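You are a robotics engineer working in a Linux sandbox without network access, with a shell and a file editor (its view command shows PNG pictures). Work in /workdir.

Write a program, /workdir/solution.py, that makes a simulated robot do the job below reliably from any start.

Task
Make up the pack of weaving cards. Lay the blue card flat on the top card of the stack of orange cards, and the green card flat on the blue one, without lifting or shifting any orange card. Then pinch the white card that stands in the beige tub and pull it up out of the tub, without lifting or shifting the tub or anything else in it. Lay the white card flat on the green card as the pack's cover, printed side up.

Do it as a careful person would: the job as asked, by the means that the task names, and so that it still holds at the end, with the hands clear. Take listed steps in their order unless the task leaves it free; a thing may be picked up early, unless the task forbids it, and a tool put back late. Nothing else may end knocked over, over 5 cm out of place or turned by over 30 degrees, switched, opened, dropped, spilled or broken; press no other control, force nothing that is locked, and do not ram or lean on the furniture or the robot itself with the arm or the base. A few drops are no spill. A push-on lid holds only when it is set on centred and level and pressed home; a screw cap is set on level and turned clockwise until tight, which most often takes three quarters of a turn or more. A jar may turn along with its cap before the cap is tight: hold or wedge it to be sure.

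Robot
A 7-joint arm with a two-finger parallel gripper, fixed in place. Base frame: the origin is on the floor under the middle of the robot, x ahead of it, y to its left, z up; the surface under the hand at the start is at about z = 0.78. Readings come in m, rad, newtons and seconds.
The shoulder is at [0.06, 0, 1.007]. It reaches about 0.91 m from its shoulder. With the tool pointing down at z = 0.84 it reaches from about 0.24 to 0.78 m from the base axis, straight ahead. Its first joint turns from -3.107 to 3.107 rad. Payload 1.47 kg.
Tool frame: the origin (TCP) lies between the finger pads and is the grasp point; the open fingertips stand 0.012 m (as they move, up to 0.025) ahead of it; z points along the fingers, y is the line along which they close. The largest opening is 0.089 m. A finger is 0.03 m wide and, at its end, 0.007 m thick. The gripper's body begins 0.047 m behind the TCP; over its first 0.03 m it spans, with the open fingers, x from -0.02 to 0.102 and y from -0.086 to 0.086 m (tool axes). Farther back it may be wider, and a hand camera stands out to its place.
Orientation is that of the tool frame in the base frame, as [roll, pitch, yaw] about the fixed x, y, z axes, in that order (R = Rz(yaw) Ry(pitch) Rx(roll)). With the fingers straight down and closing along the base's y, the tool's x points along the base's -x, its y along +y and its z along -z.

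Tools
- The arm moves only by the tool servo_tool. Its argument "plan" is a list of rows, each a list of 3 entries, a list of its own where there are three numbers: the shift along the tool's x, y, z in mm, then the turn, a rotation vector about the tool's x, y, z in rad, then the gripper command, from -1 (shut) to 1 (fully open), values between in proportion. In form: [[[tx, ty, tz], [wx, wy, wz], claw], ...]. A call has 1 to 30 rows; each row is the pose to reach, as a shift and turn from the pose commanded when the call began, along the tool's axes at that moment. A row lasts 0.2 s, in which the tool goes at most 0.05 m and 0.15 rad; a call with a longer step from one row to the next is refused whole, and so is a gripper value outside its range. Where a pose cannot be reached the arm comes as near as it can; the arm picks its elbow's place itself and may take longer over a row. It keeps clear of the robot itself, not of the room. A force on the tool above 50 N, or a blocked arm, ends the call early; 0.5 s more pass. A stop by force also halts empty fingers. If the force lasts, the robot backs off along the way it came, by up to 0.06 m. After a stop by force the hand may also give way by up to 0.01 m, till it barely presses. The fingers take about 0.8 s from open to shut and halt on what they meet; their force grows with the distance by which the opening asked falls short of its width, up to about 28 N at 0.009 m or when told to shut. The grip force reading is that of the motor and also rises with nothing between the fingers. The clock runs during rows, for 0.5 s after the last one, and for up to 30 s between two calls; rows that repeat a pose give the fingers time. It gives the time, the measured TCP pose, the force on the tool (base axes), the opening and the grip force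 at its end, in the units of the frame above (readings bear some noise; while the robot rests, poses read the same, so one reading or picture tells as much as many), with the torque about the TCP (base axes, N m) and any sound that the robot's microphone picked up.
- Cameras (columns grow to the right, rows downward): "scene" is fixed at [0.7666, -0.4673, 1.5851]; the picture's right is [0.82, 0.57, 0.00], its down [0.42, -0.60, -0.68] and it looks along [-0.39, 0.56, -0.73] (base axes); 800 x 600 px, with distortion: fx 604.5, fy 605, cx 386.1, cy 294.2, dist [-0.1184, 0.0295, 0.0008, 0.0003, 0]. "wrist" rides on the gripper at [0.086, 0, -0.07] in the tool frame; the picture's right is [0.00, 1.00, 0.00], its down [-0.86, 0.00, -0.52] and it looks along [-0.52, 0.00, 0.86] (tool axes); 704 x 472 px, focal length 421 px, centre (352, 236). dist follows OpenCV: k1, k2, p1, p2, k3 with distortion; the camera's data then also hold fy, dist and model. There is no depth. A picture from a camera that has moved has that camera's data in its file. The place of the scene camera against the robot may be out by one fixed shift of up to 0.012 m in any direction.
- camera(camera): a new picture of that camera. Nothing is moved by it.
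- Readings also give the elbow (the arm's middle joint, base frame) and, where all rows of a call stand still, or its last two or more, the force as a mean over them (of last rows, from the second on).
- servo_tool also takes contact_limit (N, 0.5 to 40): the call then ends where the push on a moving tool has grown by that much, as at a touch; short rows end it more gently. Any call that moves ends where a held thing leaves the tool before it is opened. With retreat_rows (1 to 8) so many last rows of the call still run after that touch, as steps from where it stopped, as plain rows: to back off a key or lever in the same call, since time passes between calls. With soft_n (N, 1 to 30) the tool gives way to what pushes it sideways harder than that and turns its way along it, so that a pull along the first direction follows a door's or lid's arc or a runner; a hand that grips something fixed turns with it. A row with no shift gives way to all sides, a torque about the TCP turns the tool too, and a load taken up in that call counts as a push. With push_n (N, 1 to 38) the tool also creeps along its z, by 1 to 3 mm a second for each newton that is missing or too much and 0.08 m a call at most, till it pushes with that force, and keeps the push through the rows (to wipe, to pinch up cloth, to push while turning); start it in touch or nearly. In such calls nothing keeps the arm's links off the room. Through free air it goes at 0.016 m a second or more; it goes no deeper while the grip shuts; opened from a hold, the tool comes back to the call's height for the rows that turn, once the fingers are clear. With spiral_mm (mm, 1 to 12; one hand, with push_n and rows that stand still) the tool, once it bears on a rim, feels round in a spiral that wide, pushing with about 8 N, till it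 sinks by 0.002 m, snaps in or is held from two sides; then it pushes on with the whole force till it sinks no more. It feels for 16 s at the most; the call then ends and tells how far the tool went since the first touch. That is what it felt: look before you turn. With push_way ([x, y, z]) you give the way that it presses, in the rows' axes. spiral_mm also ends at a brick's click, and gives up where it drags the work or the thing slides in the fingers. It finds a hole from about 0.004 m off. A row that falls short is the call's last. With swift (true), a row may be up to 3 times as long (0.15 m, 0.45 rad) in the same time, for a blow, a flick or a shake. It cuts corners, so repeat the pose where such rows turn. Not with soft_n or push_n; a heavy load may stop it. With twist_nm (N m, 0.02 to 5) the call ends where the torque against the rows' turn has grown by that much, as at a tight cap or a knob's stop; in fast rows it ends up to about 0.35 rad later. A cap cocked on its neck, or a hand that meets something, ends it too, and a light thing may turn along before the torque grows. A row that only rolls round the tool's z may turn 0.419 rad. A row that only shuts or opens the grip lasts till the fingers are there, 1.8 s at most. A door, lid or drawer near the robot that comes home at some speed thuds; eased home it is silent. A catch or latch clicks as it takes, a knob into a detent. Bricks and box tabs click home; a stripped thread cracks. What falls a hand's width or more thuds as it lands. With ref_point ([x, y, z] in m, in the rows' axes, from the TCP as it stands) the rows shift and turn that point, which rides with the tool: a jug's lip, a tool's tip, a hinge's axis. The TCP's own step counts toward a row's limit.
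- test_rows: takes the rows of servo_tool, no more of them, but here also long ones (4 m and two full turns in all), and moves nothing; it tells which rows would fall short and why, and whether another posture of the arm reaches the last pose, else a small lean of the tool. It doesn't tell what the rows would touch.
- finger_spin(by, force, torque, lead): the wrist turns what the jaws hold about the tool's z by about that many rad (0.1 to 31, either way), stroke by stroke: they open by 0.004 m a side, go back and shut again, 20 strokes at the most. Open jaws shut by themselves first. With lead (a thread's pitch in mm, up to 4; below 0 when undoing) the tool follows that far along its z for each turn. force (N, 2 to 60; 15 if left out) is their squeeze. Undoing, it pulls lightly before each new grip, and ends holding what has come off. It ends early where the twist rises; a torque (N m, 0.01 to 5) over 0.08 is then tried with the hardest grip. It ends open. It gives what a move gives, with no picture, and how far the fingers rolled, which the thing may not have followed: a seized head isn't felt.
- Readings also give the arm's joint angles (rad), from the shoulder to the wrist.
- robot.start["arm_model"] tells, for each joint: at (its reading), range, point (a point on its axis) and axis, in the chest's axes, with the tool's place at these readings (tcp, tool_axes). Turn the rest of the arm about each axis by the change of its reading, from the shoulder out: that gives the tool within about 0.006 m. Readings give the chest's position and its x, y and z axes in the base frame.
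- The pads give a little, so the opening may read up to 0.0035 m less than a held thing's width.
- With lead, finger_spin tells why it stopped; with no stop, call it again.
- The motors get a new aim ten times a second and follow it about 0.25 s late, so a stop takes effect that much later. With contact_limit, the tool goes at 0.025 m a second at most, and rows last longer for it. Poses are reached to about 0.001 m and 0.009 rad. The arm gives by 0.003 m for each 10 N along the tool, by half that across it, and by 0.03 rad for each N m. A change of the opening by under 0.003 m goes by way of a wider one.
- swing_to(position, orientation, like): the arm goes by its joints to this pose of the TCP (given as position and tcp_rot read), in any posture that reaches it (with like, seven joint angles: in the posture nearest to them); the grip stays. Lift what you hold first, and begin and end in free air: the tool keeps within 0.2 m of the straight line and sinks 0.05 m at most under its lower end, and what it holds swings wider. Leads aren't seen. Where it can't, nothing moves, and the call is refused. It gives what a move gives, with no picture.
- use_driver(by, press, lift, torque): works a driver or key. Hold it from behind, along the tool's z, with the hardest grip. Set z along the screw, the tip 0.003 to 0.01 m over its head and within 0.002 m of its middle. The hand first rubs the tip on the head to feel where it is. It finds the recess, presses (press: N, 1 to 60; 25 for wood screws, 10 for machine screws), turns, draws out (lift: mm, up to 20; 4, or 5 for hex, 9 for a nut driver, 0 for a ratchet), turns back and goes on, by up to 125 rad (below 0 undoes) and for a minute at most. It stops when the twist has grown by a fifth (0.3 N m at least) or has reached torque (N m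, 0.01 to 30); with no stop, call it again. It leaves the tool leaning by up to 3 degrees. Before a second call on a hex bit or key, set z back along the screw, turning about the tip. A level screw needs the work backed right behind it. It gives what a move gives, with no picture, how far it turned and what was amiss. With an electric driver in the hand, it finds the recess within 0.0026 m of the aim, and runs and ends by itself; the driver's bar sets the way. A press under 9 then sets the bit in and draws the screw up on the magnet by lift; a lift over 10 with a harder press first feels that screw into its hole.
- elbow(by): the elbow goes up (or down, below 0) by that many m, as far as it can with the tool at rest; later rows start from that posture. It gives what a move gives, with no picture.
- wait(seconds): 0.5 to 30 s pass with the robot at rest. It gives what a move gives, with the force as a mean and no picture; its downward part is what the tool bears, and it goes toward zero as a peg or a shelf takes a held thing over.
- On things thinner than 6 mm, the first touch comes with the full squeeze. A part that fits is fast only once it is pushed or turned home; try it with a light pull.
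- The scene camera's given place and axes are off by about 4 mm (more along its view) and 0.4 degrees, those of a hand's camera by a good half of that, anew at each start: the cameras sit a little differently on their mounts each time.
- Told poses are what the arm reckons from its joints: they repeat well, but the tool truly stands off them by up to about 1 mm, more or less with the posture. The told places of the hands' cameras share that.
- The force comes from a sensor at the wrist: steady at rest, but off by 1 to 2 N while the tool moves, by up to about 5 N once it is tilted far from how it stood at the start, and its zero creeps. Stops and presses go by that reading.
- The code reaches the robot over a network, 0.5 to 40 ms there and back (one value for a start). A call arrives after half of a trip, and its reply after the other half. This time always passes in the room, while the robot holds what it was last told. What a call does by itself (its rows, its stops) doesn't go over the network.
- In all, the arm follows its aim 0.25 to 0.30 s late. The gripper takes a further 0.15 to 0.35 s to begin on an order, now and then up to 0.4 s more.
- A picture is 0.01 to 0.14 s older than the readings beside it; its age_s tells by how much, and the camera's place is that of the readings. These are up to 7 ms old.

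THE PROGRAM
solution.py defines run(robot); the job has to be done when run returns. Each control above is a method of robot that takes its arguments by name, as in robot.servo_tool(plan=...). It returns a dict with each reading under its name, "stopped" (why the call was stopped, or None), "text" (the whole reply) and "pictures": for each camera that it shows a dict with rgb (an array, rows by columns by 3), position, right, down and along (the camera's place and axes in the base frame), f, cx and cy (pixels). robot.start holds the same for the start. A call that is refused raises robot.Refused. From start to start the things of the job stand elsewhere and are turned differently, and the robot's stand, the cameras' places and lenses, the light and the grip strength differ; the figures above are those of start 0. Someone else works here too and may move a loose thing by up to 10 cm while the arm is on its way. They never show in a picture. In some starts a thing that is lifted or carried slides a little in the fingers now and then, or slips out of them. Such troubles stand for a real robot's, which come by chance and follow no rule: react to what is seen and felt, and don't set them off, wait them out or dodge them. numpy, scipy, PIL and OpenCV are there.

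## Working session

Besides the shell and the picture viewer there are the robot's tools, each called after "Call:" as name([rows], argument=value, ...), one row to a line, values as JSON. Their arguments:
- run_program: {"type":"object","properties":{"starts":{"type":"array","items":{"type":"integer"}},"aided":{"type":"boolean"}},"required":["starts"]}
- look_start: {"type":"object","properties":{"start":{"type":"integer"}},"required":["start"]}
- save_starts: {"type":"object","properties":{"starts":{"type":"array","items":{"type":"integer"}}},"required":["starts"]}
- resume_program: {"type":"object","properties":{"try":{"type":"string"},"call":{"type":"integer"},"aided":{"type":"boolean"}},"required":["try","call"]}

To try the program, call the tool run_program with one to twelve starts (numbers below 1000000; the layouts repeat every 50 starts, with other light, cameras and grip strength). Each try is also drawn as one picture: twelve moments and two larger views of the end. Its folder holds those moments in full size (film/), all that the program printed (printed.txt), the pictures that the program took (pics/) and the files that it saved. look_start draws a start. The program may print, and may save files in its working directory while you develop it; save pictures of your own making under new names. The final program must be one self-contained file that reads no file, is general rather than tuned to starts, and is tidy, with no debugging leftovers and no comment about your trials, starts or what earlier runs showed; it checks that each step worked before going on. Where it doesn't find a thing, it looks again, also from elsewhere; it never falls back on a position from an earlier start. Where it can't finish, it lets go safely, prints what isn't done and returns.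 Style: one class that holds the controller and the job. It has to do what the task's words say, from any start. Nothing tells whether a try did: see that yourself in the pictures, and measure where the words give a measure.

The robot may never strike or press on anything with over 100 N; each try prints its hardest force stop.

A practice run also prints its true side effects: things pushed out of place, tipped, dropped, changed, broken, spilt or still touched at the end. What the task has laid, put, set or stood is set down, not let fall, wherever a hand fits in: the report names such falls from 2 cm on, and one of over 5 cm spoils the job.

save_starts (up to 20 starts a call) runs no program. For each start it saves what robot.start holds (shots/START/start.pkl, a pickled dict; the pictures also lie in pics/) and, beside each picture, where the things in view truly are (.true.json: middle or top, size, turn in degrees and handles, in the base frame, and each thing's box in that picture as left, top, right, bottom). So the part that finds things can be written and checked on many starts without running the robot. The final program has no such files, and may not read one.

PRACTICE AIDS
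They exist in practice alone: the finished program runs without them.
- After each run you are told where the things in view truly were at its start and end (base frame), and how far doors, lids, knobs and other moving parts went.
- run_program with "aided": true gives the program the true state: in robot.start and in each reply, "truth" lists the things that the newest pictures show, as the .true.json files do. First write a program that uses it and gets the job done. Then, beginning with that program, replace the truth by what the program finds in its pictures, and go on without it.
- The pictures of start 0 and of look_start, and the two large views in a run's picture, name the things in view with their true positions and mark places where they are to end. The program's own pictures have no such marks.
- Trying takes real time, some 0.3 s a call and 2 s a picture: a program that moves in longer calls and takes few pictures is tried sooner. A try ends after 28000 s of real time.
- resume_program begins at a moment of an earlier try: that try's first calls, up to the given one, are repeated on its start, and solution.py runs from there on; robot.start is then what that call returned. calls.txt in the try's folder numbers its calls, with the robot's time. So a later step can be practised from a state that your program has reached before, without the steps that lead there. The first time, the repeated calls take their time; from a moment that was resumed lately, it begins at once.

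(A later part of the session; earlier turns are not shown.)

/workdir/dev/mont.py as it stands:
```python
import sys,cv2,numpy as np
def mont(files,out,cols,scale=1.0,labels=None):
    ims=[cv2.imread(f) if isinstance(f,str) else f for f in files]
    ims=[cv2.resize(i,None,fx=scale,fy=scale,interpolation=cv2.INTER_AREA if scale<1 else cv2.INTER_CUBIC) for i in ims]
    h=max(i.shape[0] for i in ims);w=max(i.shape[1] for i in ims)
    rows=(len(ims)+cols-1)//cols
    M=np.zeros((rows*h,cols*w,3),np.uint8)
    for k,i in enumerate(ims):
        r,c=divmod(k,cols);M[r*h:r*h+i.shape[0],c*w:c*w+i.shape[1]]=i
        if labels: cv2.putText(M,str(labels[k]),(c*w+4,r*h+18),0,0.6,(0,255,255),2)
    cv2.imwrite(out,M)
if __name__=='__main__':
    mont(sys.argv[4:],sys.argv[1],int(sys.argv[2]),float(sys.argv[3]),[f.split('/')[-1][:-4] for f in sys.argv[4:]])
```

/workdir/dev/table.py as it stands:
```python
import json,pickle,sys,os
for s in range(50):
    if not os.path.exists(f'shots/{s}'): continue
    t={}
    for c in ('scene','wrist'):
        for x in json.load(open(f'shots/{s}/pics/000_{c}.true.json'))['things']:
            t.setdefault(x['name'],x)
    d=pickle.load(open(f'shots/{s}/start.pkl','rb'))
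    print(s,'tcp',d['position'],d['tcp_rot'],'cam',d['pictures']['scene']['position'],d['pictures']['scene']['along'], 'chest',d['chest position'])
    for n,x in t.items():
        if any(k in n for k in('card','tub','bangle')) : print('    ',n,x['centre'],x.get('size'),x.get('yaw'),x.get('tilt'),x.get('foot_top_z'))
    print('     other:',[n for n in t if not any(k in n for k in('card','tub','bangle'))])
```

View /workdir/dev/m0.png

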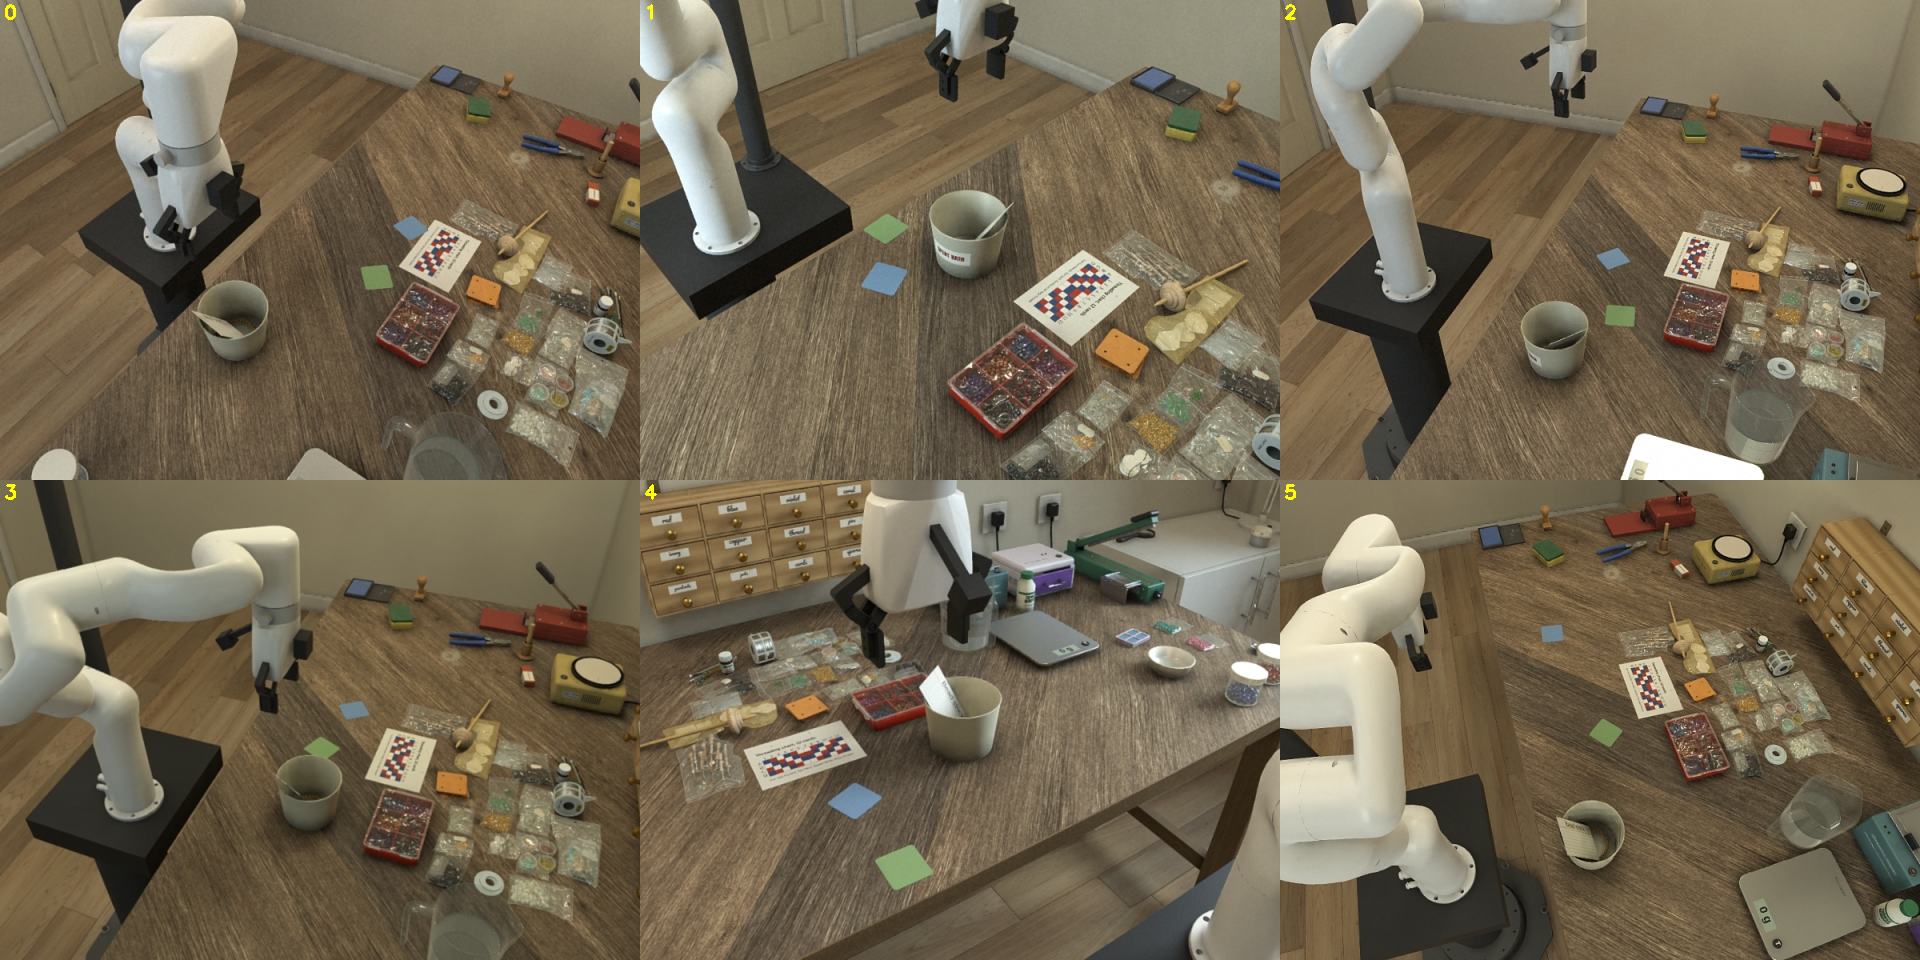

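View /workdir/dev/w0.png

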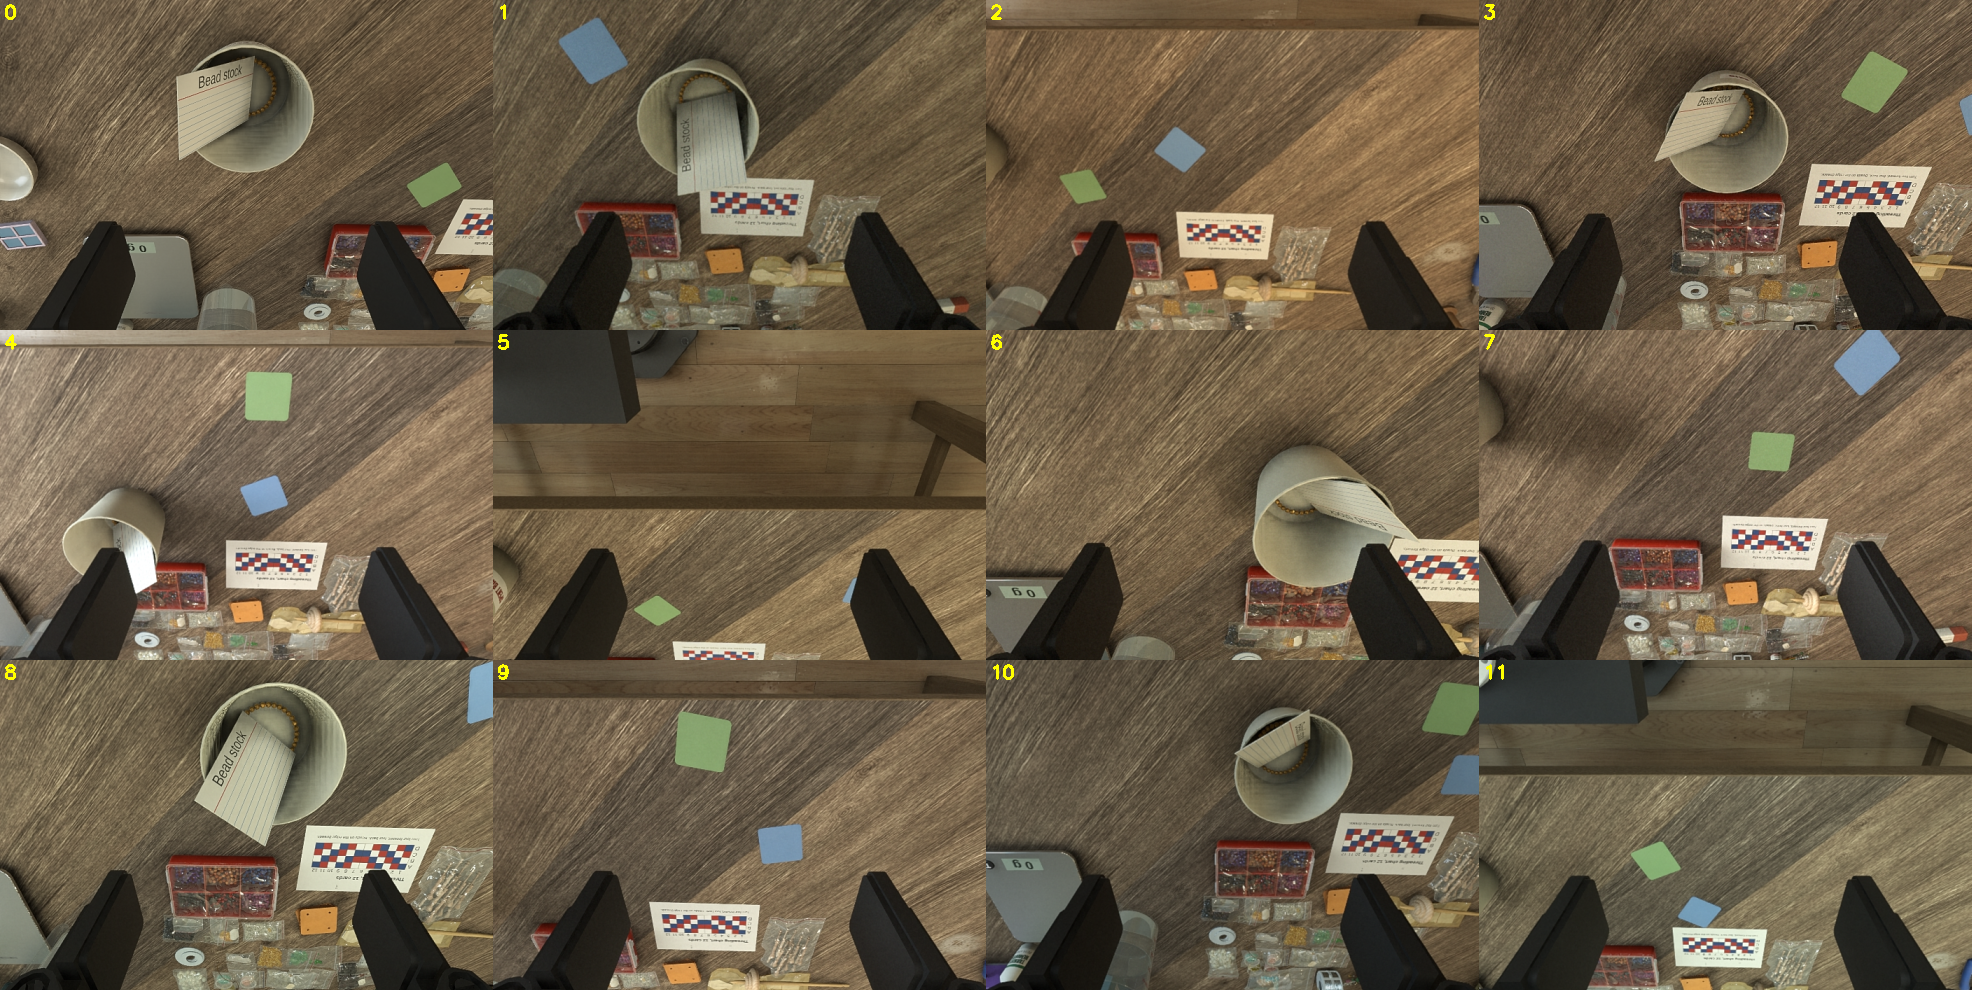

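```bash
cd /workdir; python3 dev/table.py | grep -E "weaving" | awk '{print $3,$4}' | sort | uniq -c; python3 - <<'E'
import json,os,numpy as np
P={}
for s in range(40):
    t={}
    for c in ('scene','wrist'):
        for x in json.load(open(f'shots/{s}/pics/000_{c}.true.json'))['things']:
            t.setdefault(x['name'],x)
    for n in ('blue card blank','green card blank','waste tub','weaving card','pasteboard stock card'):
        if n in t: P.setdefault(n,{})[s]=np.array(t[n]['centre'])
        else: print('missing',s,n)
for n in P:
    a=np.array(list(P[n].values())); print(n,a.min(0),a.max(0))
for s in range(40):
    try:
        b,g,t,w=[P[n][s][:2] for n in ('blue card blank','green card blank','waste tub','weaving card')]
        print(s,'b-g %.3f b-t %.3f g-t %.3f t-stack %.3f'%tuple(np.linalg.norm(v) for v in(b-g,b-t,g-t,t-w)),'tub',t,'rb %.2f rg %.2f'%(np.linalg.norm(b-[.06,0]),np.linalg.norm(g-[.06,0])))
    except KeyError: pass
E
cat > solution.py <<'E'
import numpy as np, os, sys
from scipy.spatial.transform import Rotation as Ro
def run(robot):
    print(os.getcwd(), os.listdir('.'), os.path.exists('/workdir/dev'))
    print([m for m in dir(robot) if not m.startswith('_')])
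    st=robot.start
    T={t['name']:t for t in st['truth']} if isinstance(st['truth'],list) else st['truth']
    print(T)
    S={'r':st}
    def pose():
        r=S['r']; return np.array(r['position']),Ro.from_euler('xyz',r['tcp_rot'])
    def show(tag,r):
        S['r']=r; print(tag,r['time_s'],r['position'],r['tcp_rot'],'F',r['contact_force'],'w',r['grip_width'],r['finger_force'],r['stopped'],list(r['pictures']))
    def move(p,R,claw,step=0.04,**k):
        p0,R0=pose(); d=R0.inv().apply(np.array(p)-p0); w=(R0.inv()*R).as_rotvec()
        n=int(max(1,np.ceil(np.linalg.norm(d)/step),np.ceil(np.linalg.norm(w)/0.14)))
        r=robot.servo_tool(plan=[[list(d*1000*i/n),list(w*i/n),claw] for i in range(1,n+1)],**k); show('mv',r); return r
    g=T['green card blank']; c=np.array(g['centre'])
    yaw=np.radians(g['yaw']-90)
    R=Ro.from_euler('xyz',[np.pi,0,np.pi+yaw])
    r=move(c+[0,0,0.15],R,1); print(r['text'])
    robot.camera(camera='wrist')
    move(c+[0,0,0.05],R,0.55)
    robot.camera(camera='wrist')
    r=move(c+[0,0,0.0],R,0.55,step=0.005,contact_limit=3); print(r['text'])
    robot.camera(camera='wrist')
    z=[0,0,0]
    r=robot.servo_tool(plan=[[z,z,0.4]]*3); show('c',r)
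    r=robot.servo_tool(plan=[[z,z,0.3]]*3); show('c',r)
    r=robot.servo_tool(plan=[[z,z,0.2]]*3); show('c',r)
    robot.camera(camera='wrist')
    move(c+[0,0,0.1],R,0.2,step=0.01)
    r=robot.camera(camera='wrist'); print(r['text'], r['truth'])
    r=robot.camera(camera='scene')
E
```

```text
      4 [0.699, 0.221,
      6 [0.699, 0.271,
      2 [0.699, 0.321,
      6 [0.749, 0.221,
     10 [0.749, 0.271,
      3 [0.749, 0.321,
      4 [0.799, 0.221,
      4 [0.799, 0.271,
      1 [0.799, 0.321,
blue card blank [0.276 0.12  0.78 ] [0.563 0.594 0.781]
green card blank [ 0.245 -0.053  0.78 ] [0.566 0.435 0.781]
waste tub [ 0.272 -0.219  0.828] [0.617 0.253 0.828]
weaving card [0.699 0.221 0.789] [0.799 0.321 0.789]
pasteboard stock card [ 0.298 -0.199  0.838] [0.63  0.259 0.845]
0 b-g 0.171 b-t 0.468 g-t 0.312 t-stack 0.505 tub [ 0.399 -0.143] rb 0.57 rg 0.50
1 b-g 0.123 b-t 0.145 g-t 0.160 t-stack 0.300 tub [0.45  0.253] rb 0.35 rg 0.31
2 b-g 0.185 b-t 0.323 g-t 0.173 t-stack 0.464 tub [ 0.484 -0.12 ] rb 0.48 rg 0.51
3 b-g 0.159 b-t 0.339 g-t 0.186 t-stack 0.305 tub [0.439 0.061] rb 0.55 rg 0.42
4 b-g 0.152 b-t 0.216 g-t 0.283 t-stack 0.298 tub [0.566 0.085] rb 0.56 rg 0.44
5 b-g 0.352 b-t 0.605 g-t 0.276 t-stack 0.485 tub [ 0.372 -0.034] rb 0.68 rg 0.48
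6 b-g 0.084 b-t 0.325 g-t 0.286 t-stack 0.306 tub [0.543 0.154] rb 0.57 rg 0.61
7 b-g 0.164 b-t 0.529 g-t 0.423 t-stack 0.528 tub [ 0.436 -0.162] rb 0.49 rg 0.51
8 b-g 0.416 b-t 0.248 g-t 0.217 t-stack 0.314 tub [0.45  0.126] rb 0.50 rg 0.25
9 b-g 0.173 b-t 0.575 g-t 0.514 t-stack 0.467 tub [ 0.521 -0.087] rb 0.63 rg 0.46
10 b-g 0.104 b-t 0.273 g-t 0.220 t-stack 0.311 tub [0.42  0.134] rb 0.57 rg 0.47
11 b-g 0.132 b-t 0.388 g-t 0.315 t-stack 0.475 tub [ 0.391 -0.091] rb 0.51 rg 0.38
12 b-g 0.194 b-t 0.331 g-t 0.276 t-stack 0.406 tub [0.422 0.08 ] rb 0.62 rg 0.45
13 b-g 0.372 b-t 0.503 g-t 0.251 t-stack 0.478 tub [ 0.409 -0.159] rb 0.52 rg 0.19
14 b-g 0.423 b-t 0.540 g-t 0.226 t-stack 0.375 tub [ 0.617 -0.13 ] rb 0.51 rg 0.35
15 b-g 0.263 b-t 0.151 g-t 0.188 t-stack 0.297 tub [0.452 0.221] rb 0.37 rg 0.36
16 b-g 0.148 b-t 0.427 g-t 0.345 t-stack 0.424 tub [0.363 0.095] rb 0.62 rg 0.60
17 b-g 0.220 b-t 0.318 g-t 0.191 t-stack 0.507 tub [ 0.33  -0.064] rb 0.50 rg 0.28
18 b-g 0.322 b-t 0.675 g-t 0.377 t-stack 0.536 tub [ 0.423 -0.204] rb 0.62 rg 0.50
19 b-g 0.359 b-t 0.488 g-t 0.158 t-stack 0.545 tub [ 0.279 -0.126] rb 0.42 rg 0.30
20 b-g 0.445 b-t 0.498 g-t 0.157 t-stack 0.336 tub [ 0.548 -0.002] rb 0.54 rg 0.33
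21 b-g 0.299 b-t 0.363 g-t 0.213 t-stack 0.460 tub [0.272 0.101] rb 0.52 rg 0.45
22 b-g 0.256 b-t 0.352 g-t 0.200 t-stack 0.483 tub [ 0.512 -0.117] rb 0.50 rg 0.30
23 b-g 0.252 b-t 0.444 g-t 0.198 t-stack 0.376 tub [ 0.489 -0.001] rb 0.52 rg 0.38
24 b-g 0.113 b-t 0.473 g-t 0.368 t-stack 0.564 tub [ 0.346 -0.219] rb 0.33 rg 0.31
25 b-g 0.127 b-t 0.405 g-t 0.372 t-stack 0.457 tub [ 0.442 -0.068] rb 0.57 rg 0.46
26 b-g 0.279 b-t 0.590 g-t 0.352 t-stack 0.421 tub [0.411 0.014] rb 0.64 rg 0.54
27 b-g 0.140 b-t 0.249 g-t 0.331 t-stack 0.397 tub [ 0.566 -0.051] rb 0.54 rg 0.45
28 b-g 0.116 b-t 0.516 g-t 0.410 t-stack 0.451 tub [ 0.395 -0.008] rb 0.65 rg 0.58
29 b-g 0.155 b-t 0.352 g-t 0.307 t-stack 0.500 tub [ 0.462 -0.088] rb 0.53 rg 0.37
30 b-g 0.237 b-t 0.552 g-t 0.315 t-stack 0.508 tub [ 0.402 -0.1  ] rb 0.61 rg 0.44
31 b-g 0.444 b-t 0.420 g-t 0.227 t-stack 0.337 tub [ 0.576 -0.032] rb 0.58 rg 0.29
32 b-g 0.144 b-t 0.387 g-t 0.257 t-stack 0.367 tub [0.423 0.103] rb 0.57 rg 0.52
33 b-g 0.183 b-t 0.502 g-t 0.320 t-stack 0.493 tub [ 0.459 -0.128] rb 0.48 rg 0.37
34 b-g 0.132 b-t 0.293 g-t 0.322 t-stack 0.428 tub [0.327 0.109] rb 0.50 rg 0.58
35 b-g 0.210 b-t 0.407 g-t 0.206 t-stack 0.453 tub [0.401 0.055] rb 0.65 rg 0.50
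36 b-g 0.142 b-t 0.300 g-t 0.256 t-stack 0.308 tub [0.415 0.152] rb 0.59 rg 0.47
37 b-g 0.482 b-t 0.545 g-t 0.252 t-stack 0.449 tub [ 0.524 -0.117] rb 0.61 rg 0.24
38 b-g 0.124 b-t 0.197 g-t 0.213 t-stack 0.436 tub [0.317 0.061] rb 0.42 rg 0.36
39 b-g 0.409 b-t 0.347 g-t 0.139 t-stack 0.356 tub [0.391 0.092] rb 0.53 rg 0.21
```

Call:
run_program(starts=[0], aided=true)

```text
start 0: the program crashed; ended at 4 s after 5 calls; force stops 0; side effects: stock card doesn't lie flat; picture: runs/003_start0/film.png
truly, at the start (base frame, m): blue card blank middle [0.542, 0.303, 0.781], turned 158.0 degrees; weaving card middle [0.749, 0.221, 0.789], turned -83.0 degrees; green card blank middle [0.546, 0.132, 0.78], turned 41.0 degrees; pasteboard stock card middle [0.397, -0.17, 0.845], turned 85.0 degrees; waste tub middle [0.399, -0.143, 0.828], turned -5.0 degrees; brass bead bangle middle [0.399, -0.143, 0.787], turned -5.0 degrees; blue bead jar lid middle [0.35, -0.51, 0.837], turned -90.0 degrees; bead dish middle [0.5, -0.47, 0.796], turned -90.0 degrees; bead box lid middle [0.671, 0.073, 0.805], turned to -0.0 degrees (shut 0.0, open 170.0)
truly, at the end (base frame, m): blue card blank middle [0.542, 0.303, 0.781], turned 158.0 degrees; weaving card middle [0.749, 0.221, 0.789], turned -83.0 degrees; green card blank middle [0.546, 0.132, 0.78], turned 41.0 degrees; pasteboard stock card middle [0.397, -0.17, 0.845], turned 85.0 degrees; waste tub middle [0.399, -0.143, 0.828], turned -5.0 degrees; bead box lid middle [0.671, 0.073, 0.805], turned to -0.0 degrees (shut 0.0, open 170.0); red bead box middle [0.671, 0.07, 0.792], turned -91.0 degrees; threading chart middle [0.633, 0.27, 0.78], its own corners [[0.577, 0.36, 0.78], [0.571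, 0.184, 0.78], [0.689, 0.18, 0.78], [0.695, 0.356, 0.78]], 100% lying open; brass bead bangle middle [0.399, -0.143, 0.787], turned -5.0 degrees; weaving card middle [0.749, 0.221, 0.789], turned -83.0 degrees; weaving card middle [0.749, 0.222, 0.788], turned -83.0 degrees; weaving card middle [0.75, 0.221, 0.787], turned -84.0 degrees; gold bugle bead bag middle [0.78, 0.066, 0.783], turned -90.0 degrees; weaving card middle [0.75, 0.221, 0.786], turned -83.0 degrees; clear seed bead bag middle [0.782, 0.132, 0.783], turned -90.0 degrees; weaving card middle [0.75, 0.22, 0.785], turned -84.0 degrees
truly, parts that move: bead box lid turns from 0 (shut) to 170 (open) degrees: -0 at the start, -0 to -0 on the way, -0 at the end
[0.397, -0.17, 0.845], 'size': [0.127, 0.076, 0.001], 'yaw': 85.0, 'tilt': 60, 'foot_top_z': [0.79, 0.9]}, 'waste tub': {'name': 'waste tub', 'centre': [0.399, -0.143, 0.828], 'size': [0.124, 0.121, 0.095], 'yaw': -5.0, 'tilt': 0, 'foot_top_z': [0.78, 0.875]}, 'brass bead bangle': {'name': 'brass bead bangle', 'centre': [0.399, -0.143, 0.787], 'size': [0.072, 0.072, 0.006], 'yaw': -5.0, 'tilt': 0, 'foot_top_z': [0.784, 0.79]}, 'blue bead jar lid': {'name': 'blue bead jar lid', 'centre': [0.35, -0.51, 0.837], 'size': [0.068, 0.068, 0.012], 'yaw': -90.0, 'tilt': 0, 'foot_top_z': [0.831, 0.843]}, 'bead dish': {'name': 'bead dish', 'centre': [0.5, -0.47, 0.796], 'size': [0.096, 0.094, 0.033], 'yaw': -90.0, 'tilt': 0, 'foot_top_z': [0.78, 0.813]}, 'bead box lid': {'name': 'bead box lid', 'centre': [0.671, 0.073, 0.805], 'handles': [[0.672, 0.147, 0.803]], 'moves': 'turns', 'axis': [1.0, -0.02, 0.0], 'pivot': [0.669, -0.008, 0.805], 'now': -0.0, 'shut_open': [0.0, 170.0]}}
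mv 2.5 [0.5129, 0.0768, 0.9567] [-3.14, 0.0, 2.461] F [0.2, 0.3, -0.1] w 0.0887 0.2 None []
time_s: 2.5
position: [0.5129, 0.0768, 0.9567]
tcp_rot: [-3.14, 0.0, 2.461]
contact_force: [0.2, 0.3, -0.1]
wrist_torque: [-0.03, 0.03, 0.0]
grip_width: 0.0887
finger_force: 0.2
joint angles: [-2.023, -1.815, 0.859, 1.96, 1.543, 2.316, 3.06]
elbow: [0.2229, 0.2457, 0.97]
out of reach, approached as far as the arm can: row 8 (row 8: joint 7 at its end (1 is at the shoulder); short by 0.031 m and 0.07 rad)
joints allow a turn about the tool's z of: [0.0, -6.109]
chest position: [-0.0, 0.0001, 1.0071]
chest axes: [[1.0, 0.0, 0.0], [0.0, 1.0, 0.0], [0.0, 0.0, 1.0]]
mv 3.8 [0.5128, 0.0768, 0.9569] [-3.14, 0.0, 2.461] F [0.1, 0.2, 0.0] w 0.0687 0.0 None []
Traceback (most recent call last):
  File "solution.py", line 25, in run
    r=move(c+[0,0,0.0],R,0.55,step=0.005,contact_limit=3); print(r['text'])
  File "solution.py", line 17, in move
    r=robot.servo_tool(plan=[[list(d*1000*i/n),list(w*i/n),claw] for i in range(1,n+1)],**k); show('mv',r); return r
Refused: the rows must be a list of 1 to 30 entries
```

```bash
cd /workdir; ls runs/003_start0 runs/003_start0/*/; cat runs/003_start0/calls.txt; head -c 700 runs/003_start0/printed.txt; cat > dev/kin.py <<'E'
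import numpy as np
from scipy.spatial.transform import Rotation as Ro
class Arm:
    def __init__(s,start):
        m=start['arm_model']
        C=np.array(start['chest axes']).T; c=np.array(start['chest position'])
        s.at=np.array(m['at']); s.lim=np.array(m['range'])
        s.pt=np.array(m['point'])@C.T+c; s.ax=np.array(m['axis'])@C.T; s.ax/=np.linalg.norm(s.ax,axis=1)[:,None]
        s.p0=C@np.array(m['tcp'])+c; s.R0=C@np.array(m['tool_axes']).T
    def fk(s,q):
        R=np.eye(3);t=np.zeros(3);P=np.zeros((7,3));A=np.zeros((7,3))
        Rs=Ro.from_rotvec(s.ax*(q-s.at)[:,None]).as_matrix()
        for i in range(7):
            P[i]=R@s.pt[i]+t;A[i]=R@s.ax[i]
            t=t+R@(s.pt[i]-Rs[i]@s.pt[i]);R=R@Rs[i]
        return R@s.p0+t,R@s.R0,P,A
    def ik(s,p,R,q,rest=None,it=60):
        q=np.array(q,float)
        for k in range(it):
            pp,RR,P,A=s.fk(q)
            e=np.r_[p-pp,0.3*Ro.from_matrix(R@RR.T).as_rotvec()]
            J=np.vstack([np.cross(A,pp-P).T,0.3*A.T])
            Ji=J.T@np.linalg.inv(J@J.T+1e-4*np.eye(6))
            dq=Ji@e
            if k<it-8:
                g=np.zeros(7);g[2]=-q[2]
                dq+=(np.eye(7)-Ji@J)@g*0.5
            dq*=min(1,0.4/np.abs(dq).max())
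            q=np.clip(q+dq,s.lim[:,0]+0.05,s.lim[:,1]-0.05)
            if np.abs(dq).max()<1e-4: break
        return q,np.linalg.norm(e)
    def best(s,p,R):
        az=np.arctan2(p[1],p[0]-0.06);out=[]
        for q5,q6 in((0,1.2),(1.5,1.2),(-1.5,1.2),(0,-0.5)):
          for q7 in(-2,0,2):
            q,e=s.ik(p,R,[az,0.1,0,1.2,q5,q6,q7])
            if e<1e-3: out.append((abs(q[2])+0.5*abs(q[4])+0.1*abs(q[6])+abs(q[0]-az),q))
        return min(out,key=lambda x:x[0])[1] if out else None
E
cat > dev/h.py <<'E'
import numpy as np,sys
sys.path.insert(0,'/workdir/dev')
from kin import *
np.set_printoptions(precision=4,suppress=True,linewidth=200)
def down(yaw,lean=0):
    """tool pointing down; heading yaw (camera on the near side), leaning toward the heading"""
    return (Ro.from_euler('z',yaw)*Ro.from_euler('y',-lean)*Ro.from_euler('xyz',[np.pi,0,np.pi])).as_matrix()
class H:
    def __init__(s,robot):
        s.robot=robot;s.r=robot.start;s.arm=Arm(robot.start) if 'arm_model' in robot.start else None;s.T={};s.upd(robot.start);s.claw=1
        s.p,s.R=s.pose()
    def upd(s,r):
        for t in r.get('truth') or []: s.T[t['name']]=t
    def pose(s):
        return np.array(s.r['position']),Ro.from_euler('xyz',s.r['tcp_rot']).as_matrix()
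    def show(s,tag,r):
        s.r=r;s.upd(r)
        extra=[l for l in r['text'].split('\n') if not l.startswith(('time_s','position','tcp_rot','contact_f','wrist_t','grip_w','finger_f','joint a','elbow','chest','joints allow'))]
        print(tag,r['time_s'],r['position'],r['tcp_rot'],'F',r['contact_force'],'T',r['wrist_torque'],'w',r['grip_width'],r['finger_force'],r['stopped'],'q',np.round(r['joint angles'],2),extra)
        return r
    def move(s,p,R=None,claw=None,step=0.04,hold=0,**k):
        if R is None:R=s.R
        if claw is not None:s.claw=claw
        p=np.array(p,float)
        d=s.R.T@(p-s.p);w=Ro.from_matrix(s.R.T@R).as_rotvec()
        n=int(min(30-hold,max(1,np.ceil(np.linalg.norm(d)/step),np.ceil(np.linalg.norm(w)/0.14))))
        plan=[[list(d*1000*i/n),list(w*i/n),s.claw] for i in range(1,n+1)]
        r=s.robot.servo_tool(plan=plan+[plan[-1]]*hold,**k);s.show('mv',r)
        if r['stopped'] or 'out of reach' in r['text']: s.p,s.R=s.pose()
        else: s.p,s.R=p,R
        return r
    def grip(s,claw,n=3,**k):
        s.claw=claw;z=[0,0,0]
        return s.show('grip %.2f'%claw,s.robot.servo_tool(plan=[[z,z,claw]]*n,**k))
    def swing(s,p,R):
        p=np.array(p,float);q=s.arm.best(p,R);print('like',q)
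        r=s.robot.swing_to(position=list(p),orientation=list(Ro.from_matrix(R).as_euler('xyz')),like=list(q));s.show('sw',r);s.p,s.R=p,R
    def cam(s,c='wrist',names=()):
        r=s.robot.camera(camera=c);s.upd(r)
        for t in r.get('truth') or []:
            if any(n in t['name'] for n in names): print('   ',{k:v for k,v in t.items() if k not in('box','size')})
        return r
E
cat > solution.py <<'E'
import sys
sys.path.insert(0,'/workdir/dev')
from h import *
def run(robot):
    h=H(robot)
    g=h.T['green card blank']; c=np.array(g['centre'])
    yaw=np.radians(g['yaw']-90)
    R=down(yaw)
    h.swing(c+[0,0,0.2],R)
    h.cam()
    h.move(c+[0,0,0.04],R,0.55)
    h.cam()
    r=h.move(c+[0,0,0.0],R,0.55,step=0.002,contact_limit=3); print(r['text'])
    h.cam()
    for cl in (0.45,0.4,0.35,0.3,0.25,0.2): h.grip(cl)
    h.cam(names=['green'])
    h.move(c+[0,0,0.1],R,0.2,step=0.01)
    h.cam(names=['green']);h.cam('scene')
E
python3 - <<'E'
import sys,pickle,time;sys.path.insert(0,'dev')
from h import *
a=Arm(pickle.load(open('shots/0/start.pkl','rb')))
print(a.fk(np.zeros(7)))
for x in (0.699,0.749,0.799):
  for y in (0.221,0.271,0.321):
    for lean in range(0,45,2):
        q,e=a.ik(np.array([x,y,0.812]),down(np.radians(7),np.radians(lean)),[0.3,0.8,0,2,0,1,0])
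        if e<5e-4: print(x,y,lean,q);break
E
```

```text
runs/003_start0:
calls.txt
film
film.png
pics
printed.txt
solution.py

runs/003_start0/film/:
00_0s.png
01_0s.png
02_0s.png
03_0s.png
04_0s.png
05_0s.png
06_4s.png
07_4s.png
08_4s.png
09_4s.png
10_4s.png
11_4s.png

runs/003_start0/pics/:
000_scene.json
000_scene.png
000_wrist.json
000_wrist.png
002_wrist.json
002_wrist.png
004_wrist.json
004_wrist.png
1 2.5 s servo_tool
2 2.5 s camera
3 3.8 s servo_tool
4 3.8 s camera
/workdir/runs/003_start0 ['.link', 'solution.py', 'printed.txt', 'pics'] True
['Refused', 'start']
{'blue card blank': {'name': 'blue card blank', 'centre': [0.542, 0.303, 0.781], 'size': [0.058, 0.061, 0.001], 'yaw': 158.0, 'tilt': 0, 'foot_top_z': [0.78, 0.781]}, 'weaving card': {'name': 'weaving card', 'centre': [0.749, 0.221, 0.789], 'size': [0.058, 0.061, 0.001], 'yaw': -83.0, 'tilt': 0, 'foot_top_z': [0.789, 0.79]}, 'green card blank': {'name': 'green card blank', 'centre': [0.546, 0.132, 0.78], 'size': [0.058, 0.061, 0.001], 'yaw': 41.0, 'tilt': 0, 'foot_top_z': [0.78, 0.781]}, 'pasteboard stock card': {'name': 'pasteboard stock card', 'centre': [0.397, -0.17, 0.845], 'size': [0.127, (array([-0.041 ,  0.0001,  1.8895]), array([[-1.    , -0.0003,  0.0001],
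       [ 0.0003, -1.    , -0.0002],
       [ 0.0001, -0.0002,  1.    ]]), array([[ 0.06  ,  0.0001,  1.0071],
       [ 0.06  ,  0.0001,  1.0071],
       [ 0.06  ,  0.0001,  1.3001],
       [ 0.1125,  0.0001,  1.3001],
       [ 0.035 ,  0.0001,  1.6426],
       [ 0.035 ,  0.0001,  1.6426],
       [-0.041 ,  0.0001,  1.7397]]), array([[ 0.    ,  0.    ,  1.    ],
       [ 0.0002,  1.    ,  0.    ],
       [ 0.    ,  0.    ,  1.    ],
       [ 0.0003,  1.    ,  0.    ],
       [ 0.0001, -0.0001,  1.    ],
       [ 0.0003,  1.    ,  0.0001],
       [ 0.0001, -0.0002,  1.    ]]))
0.699 0.221 0 [ 0.3329  0.8923  0.0003  1.164  -0.0001  1.0852 -2.9309]
0.699 0.271 0 [ 0.4011  0.9857  0.0003  0.9977 -0.0001  1.1581 -2.8628]
0.699 0.321 0 [ 0.4655  1.1457  0.0003  0.7083 -0.0001  1.2875 -2.7984]
0.749 0.221 2 [ 0.3124  1.1484  0.0003  0.7112 -0.0071  1.2476 -2.9494]
0.749 0.271 6 [ 0.3826  1.1605  0.0003  0.707  -0.0293  1.173  -2.8714]
0.749 0.321 10 [ 0.4517  1.2278  0.0003  0.6039 -0.0619  1.1451 -2.7914]
0.799 0.221 12 [ 0.3007  1.2676  0.0003  0.5444 -0.0411  1.1236 -2.9494]
0.799 0.271 16 [ 0.3691  1.3109  0.0003  0.4897 -0.0769  1.071  -2.8672]
0.799 0.321 22 [ 0.4371  1.2917  0.0003  0.5668 -0.1463  0.9214 -2.7598]
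```

Call:
run_program(starts=[0], aided=true)

```text
start 0: the program ran to its end; ended at 27 s after 16 calls; force stops 0; side effects: stock card doesn't lie flat; picture: runs/004_start0/film.png
truly, at the start (base frame, m): blue card blank middle [0.542, 0.303, 0.781], turned 158.0 degrees; weaving card middle [0.749, 0.221, 0.789], turned -83.0 degrees; green card blank middle [0.546, 0.132, 0.78], turned 41.0 degrees; pasteboard stock card middle [0.397, -0.17, 0.845], turned 85.0 degrees; waste tub middle [0.399, -0.143, 0.828], turned -5.0 degrees; brass bead bangle middle [0.399, -0.143, 0.787], turned -5.0 degrees; blue bead jar lid middle [0.35, -0.51, 0.837], turned -90.0 degrees; bead dish middle [0.5, -0.47, 0.796], turned -90.0 degrees; bead box lid middle [0.671, 0.073, 0.805], turned to -0.0 degrees (shut 0.0, open 170.0)
truly, at the end (base frame, m): blue card blank middle [0.542, 0.303, 0.781], turned 158.0 degrees; weaving card middle [0.749, 0.221, 0.789], turned -83.0 degrees; green card blank middle [0.546, 0.132, 0.78], turned 41.0 degrees; pasteboard stock card middle [0.397, -0.17, 0.845], turned 85.0 degrees; waste tub middle [0.399, -0.143, 0.828], turned -5.0 degrees; bead box lid middle [0.671, 0.073, 0.805], turned to -0.0 degrees (shut 0.0, open 170.0); red bead box middle [0.671, 0.07, 0.792], turned -91.0 degrees; threading chart middle [0.633, 0.27, 0.78], its own corners [[0.577, 0.36, 0.78], [0.571, 0.184, 0.78], [0.689, 0.18, 0.78], [0.695, 0.356, 0.78]], 100% lying open; weaving card middle [0.749, 0.221, 0.789], turned -83.0 degrees; weaving card middle [0.749, 0.222, 0.788], turned -83.0 degrees; weaving card middle [0.75, 0.221, 0.787], turned -84.0 degrees; weaving card middle [0.75, 0.221, 0.786], turned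 -83.0 degrees; weaving card middle [0.75, 0.22, 0.785], turned -84.0 degrees; weaving card middle [0.751, 0.22, 0.784], turned -83.0 degrees; weaving card middle [0.751, 0.22, 0.784], turned -83.0 degrees; weaving card middle [0.752, 0.22, 0.783], turned -80.0 degrees
truly, parts that move: bead box lid turns from 0 (shut) to 170 (open) degrees: -0 at the start, -0 to -0 on the way, -0 at the end
much as was asked; the commanded pose now lies on the row's line, as far along as the tool got q [ 0.26  0.36  0.01  2.1   0.    0.68 -2.02] ["stopped in row 13: the force on the tool changed by as much as was asked; the commanded pose now lies on the row's line, as far along as the tool got"]
time_s: 10.1
position: [0.5469, 0.1319, 0.7989]
tcp_rot: [-3.142, -0.003, 2.288]
contact_force: [0.1, 0.4, 0.5]
wrist_torque: [-0.06, 0.03, 0.0]
grip_width: 0.0687
finger_force: 0.7
joint angles: [0.255, 0.36, 0.009, 2.098, 0.0, 0.684, -2.025]
elbow: [0.2071, 0.0388, 1.263]
joints allow a turn about the tool's z of: [5.76, -1.745]
chest position: [-0.0, 0.0001, 1.0071]
chest axes: [[1.0, 0.0, 0.0], [0.0, 1.0, 0.0], [0.0, 0.0, 1.0]]
stopped in row 13: the force on the tool changed by as much as was asked; the commanded pose now lies on the row's line, as far along as the tool got
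grip 0.45 11.9 [0.5468, 0.1315, 0.8002] [-3.142, -0.002, 2.288] F [-0.5, -0.4, 2.5] T [-0.08, -0.02, -0.02] w 0.0639 0.3 None q [ 0.26  0.36  0.01  2.1  -0.    0.69 -2.02] ['mean force: [-0.36, -0.05, 1.54]']
grip 0.40 17.8 [0.5466, 0.1322, 0.8005] [3.141, 0.0, 2.288] F [0.1, -0.8, 3.1] T [-0.03, 0.01, 0.02] w 0.0626 0.5 None q [ 0.26  0.36  0.01  2.1  -0.    0.69 -2.02] ['mean force: [-0.01, -0.78, 3.06]']
grip 0.35 19.4 [0.5466, 0.1322, 0.801] [3.141, 0.0, 2.288] F [-1.5, -0.8, 5.3] T [-0.06, 0.05, -0.01] w 0.0598 1.8 None q [ 0.26  0.36  0.01  2.1  -0.    0.69 -2.02] ['mean force: [-1.28, -0.84, 4.95]']
grip 0.30 20.9 [0.5466, 0.1324, 0.8018] [3.141, 0.0, 2.288] F [-1.2, -0.3, 5.3] T [-0.07, 0.08, -0.01] w 0.0575 1.7 None q [ 0.26  0.35  0.01  2.1  -0.    0.69 -2.02] ['mean force: [-1.07, -0.44, 5.03]']
grip 0.25 23.2 [0.5471, 0.1332, 0.8019] [3.14, 0.002, 2.29] F [-0.1, 0.1, 5.8] T [-0.02, 0.05, -0.01] w 0.0561 0.3 None q [ 0.26  0.35  0.01  2.1  -0.    0.69 -2.02] ['mean force: [-0.79, -0.2, 6.73]']
grip 0.20 24.5 [0.5469, 0.1326, 0.8026] [3.135, 0.003, 2.291] F [0.4, 0.4, 6.5] T [-0.03, 0.06, 0.0] w 0.053 1.1 None q [ 0.26  0.35  0.01  2.1  -0.    0.68 -2.02] ['mean force: [0.27, 0.35, 6.28]']
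    {'name': 'green card blank', 'centre': [0.547, 0.133, 0.78], 'yaw': 41.0, 'tilt': 0, 'foot_top_z': [0.78, 0.781]}
mv 27.0 [0.5449, 0.1319, 0.8805] [3.142, 0.004, 2.281] F [0.0, 0.0, -0.2] T [0.01, -0.01, -0.01] w 0.0527 0.1 None q [ 0.25  0.21  0.02  2.05 -0.01  0.89 -2.01] []
    {'name': 'green card blank', 'centre': [0.546, 0.132, 0.78], 'yaw': 41.0, 'tilt': 0, 'foot_top_z': [0.78, 0.781]}
```

```bash
cd /workdir; head -c 1500 runs/004_start0/printed.txt; python3 dev/mont.py dev/a.png 3 0.9 runs/004_start0/pics/0{0[1-9],1*}_*.png
```

```text
like [ 0.2654  0.1045 -0.0002  1.8785  0.0001  1.1585 -2.0216]
sw 5.5 [0.5465, 0.132, 0.9803] [-3.142, -0.003, 2.288] F [-0.2, -0.1, 0.1] T [0.01, -0.03, 0.0] w 0.0887 0.2 None q [ 0.22  0.11  0.05  1.87 -0.    1.16 -2.02] []
mv 6.9 [0.5464, 0.1322, 0.8203] [-3.142, -0.003, 2.288] F [0.0, 0.3, -0.7] T [-0.04, -0.02, -0.01] w 0.0687 0.1 None q [ 0.21  0.32  0.06  2.09 -0.02  0.74 -2.01] []
mv 10.1 [0.5469, 0.1319, 0.7989] [-3.142, -0.003, 2.288] F [0.1, 0.4, 0.5] T [-0.06, 0.03, 0.0] w 0.0687 0.7 stopped in row 13: the force on the tool changed by as much as was asked; the commanded pose now lies on the row's line, as far along as the tool got q [ 0.26  0.36  0.01  2.1   0.    0.68 -2.02] ["stopped in row 13: the force on the tool changed by as much as was asked; the commanded pose now lies on the row's line, as far along as the tool got"]
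time_s: 10.1
position: [0.5469, 0.1319, 0.7989]
tcp_rot: [-3.142, -0.003, 2.288]
contact_force: [0.1, 0.4, 0.5]
wrist_torque: [-0.06, 0.03, 0.0]
grip_width: 0.0687
finger_force: 0.7
joint angles: [0.255, 0.36, 0.009, 2.098, 0.0, 0.684, -2.025]
elbow: [0.2071, 0.0388, 1.263]
joints allow a turn about the tool's z of: [5.76, -1.745]
chest position: [-0.0, 0.0001, 1.0071]
chest axes: [[1.0, 0.0, 0.0], [0.0, 1.0, 0.0], [0.0, 0.0, 1.0]]
stopped in row 13: the force on the tool changed by as much as was asked; the commanded pose now lies on the row's line, as far along as the tool got
grip 0.45 11.9 [0.5468, 0.1315, 0.8002] [-3.142, -0.002, 2.288]
```

View /workdir/dev/a.png

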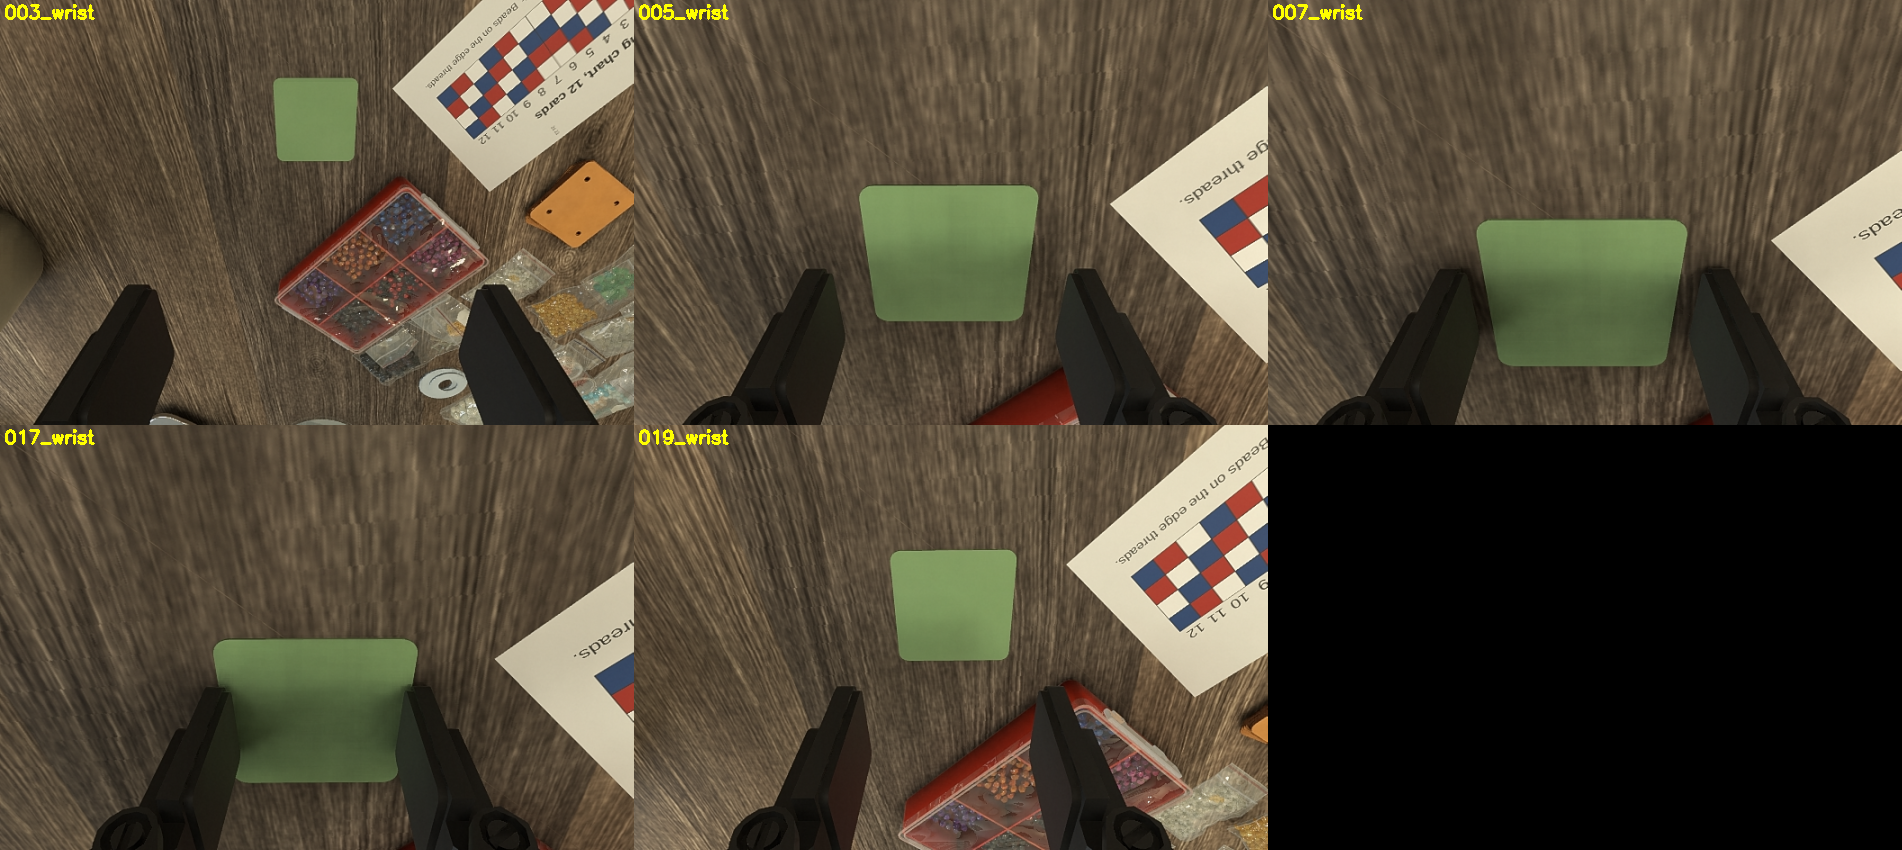

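```bash
cd /workdir; python3 - <<'E'
import cv2,numpy as np,sys
sys.path.insert(0,'dev')
from mont import mont
ims=[]
for f in ('007','017','019'):
    i=cv2.imread(f'runs/004_start0/pics/{f}_wrist.png')
    i=(255*(i/255.)**0.5).astype(np.uint8)
    ims.append(i[270:430,160:320]); ims.append(i[270:430,390:550])
mont(ims,'dev/a.png',2+1,4)
E
ls runs/004_start0/film
```

```text
00_0s.png
01_6s.png
02_6s.png
03_12s.png
04_12s.png
05_18s.png
06_18s.png
07_23s.png
08_23s.png
09_27s.png
10_27s.png
11_27s.png
```

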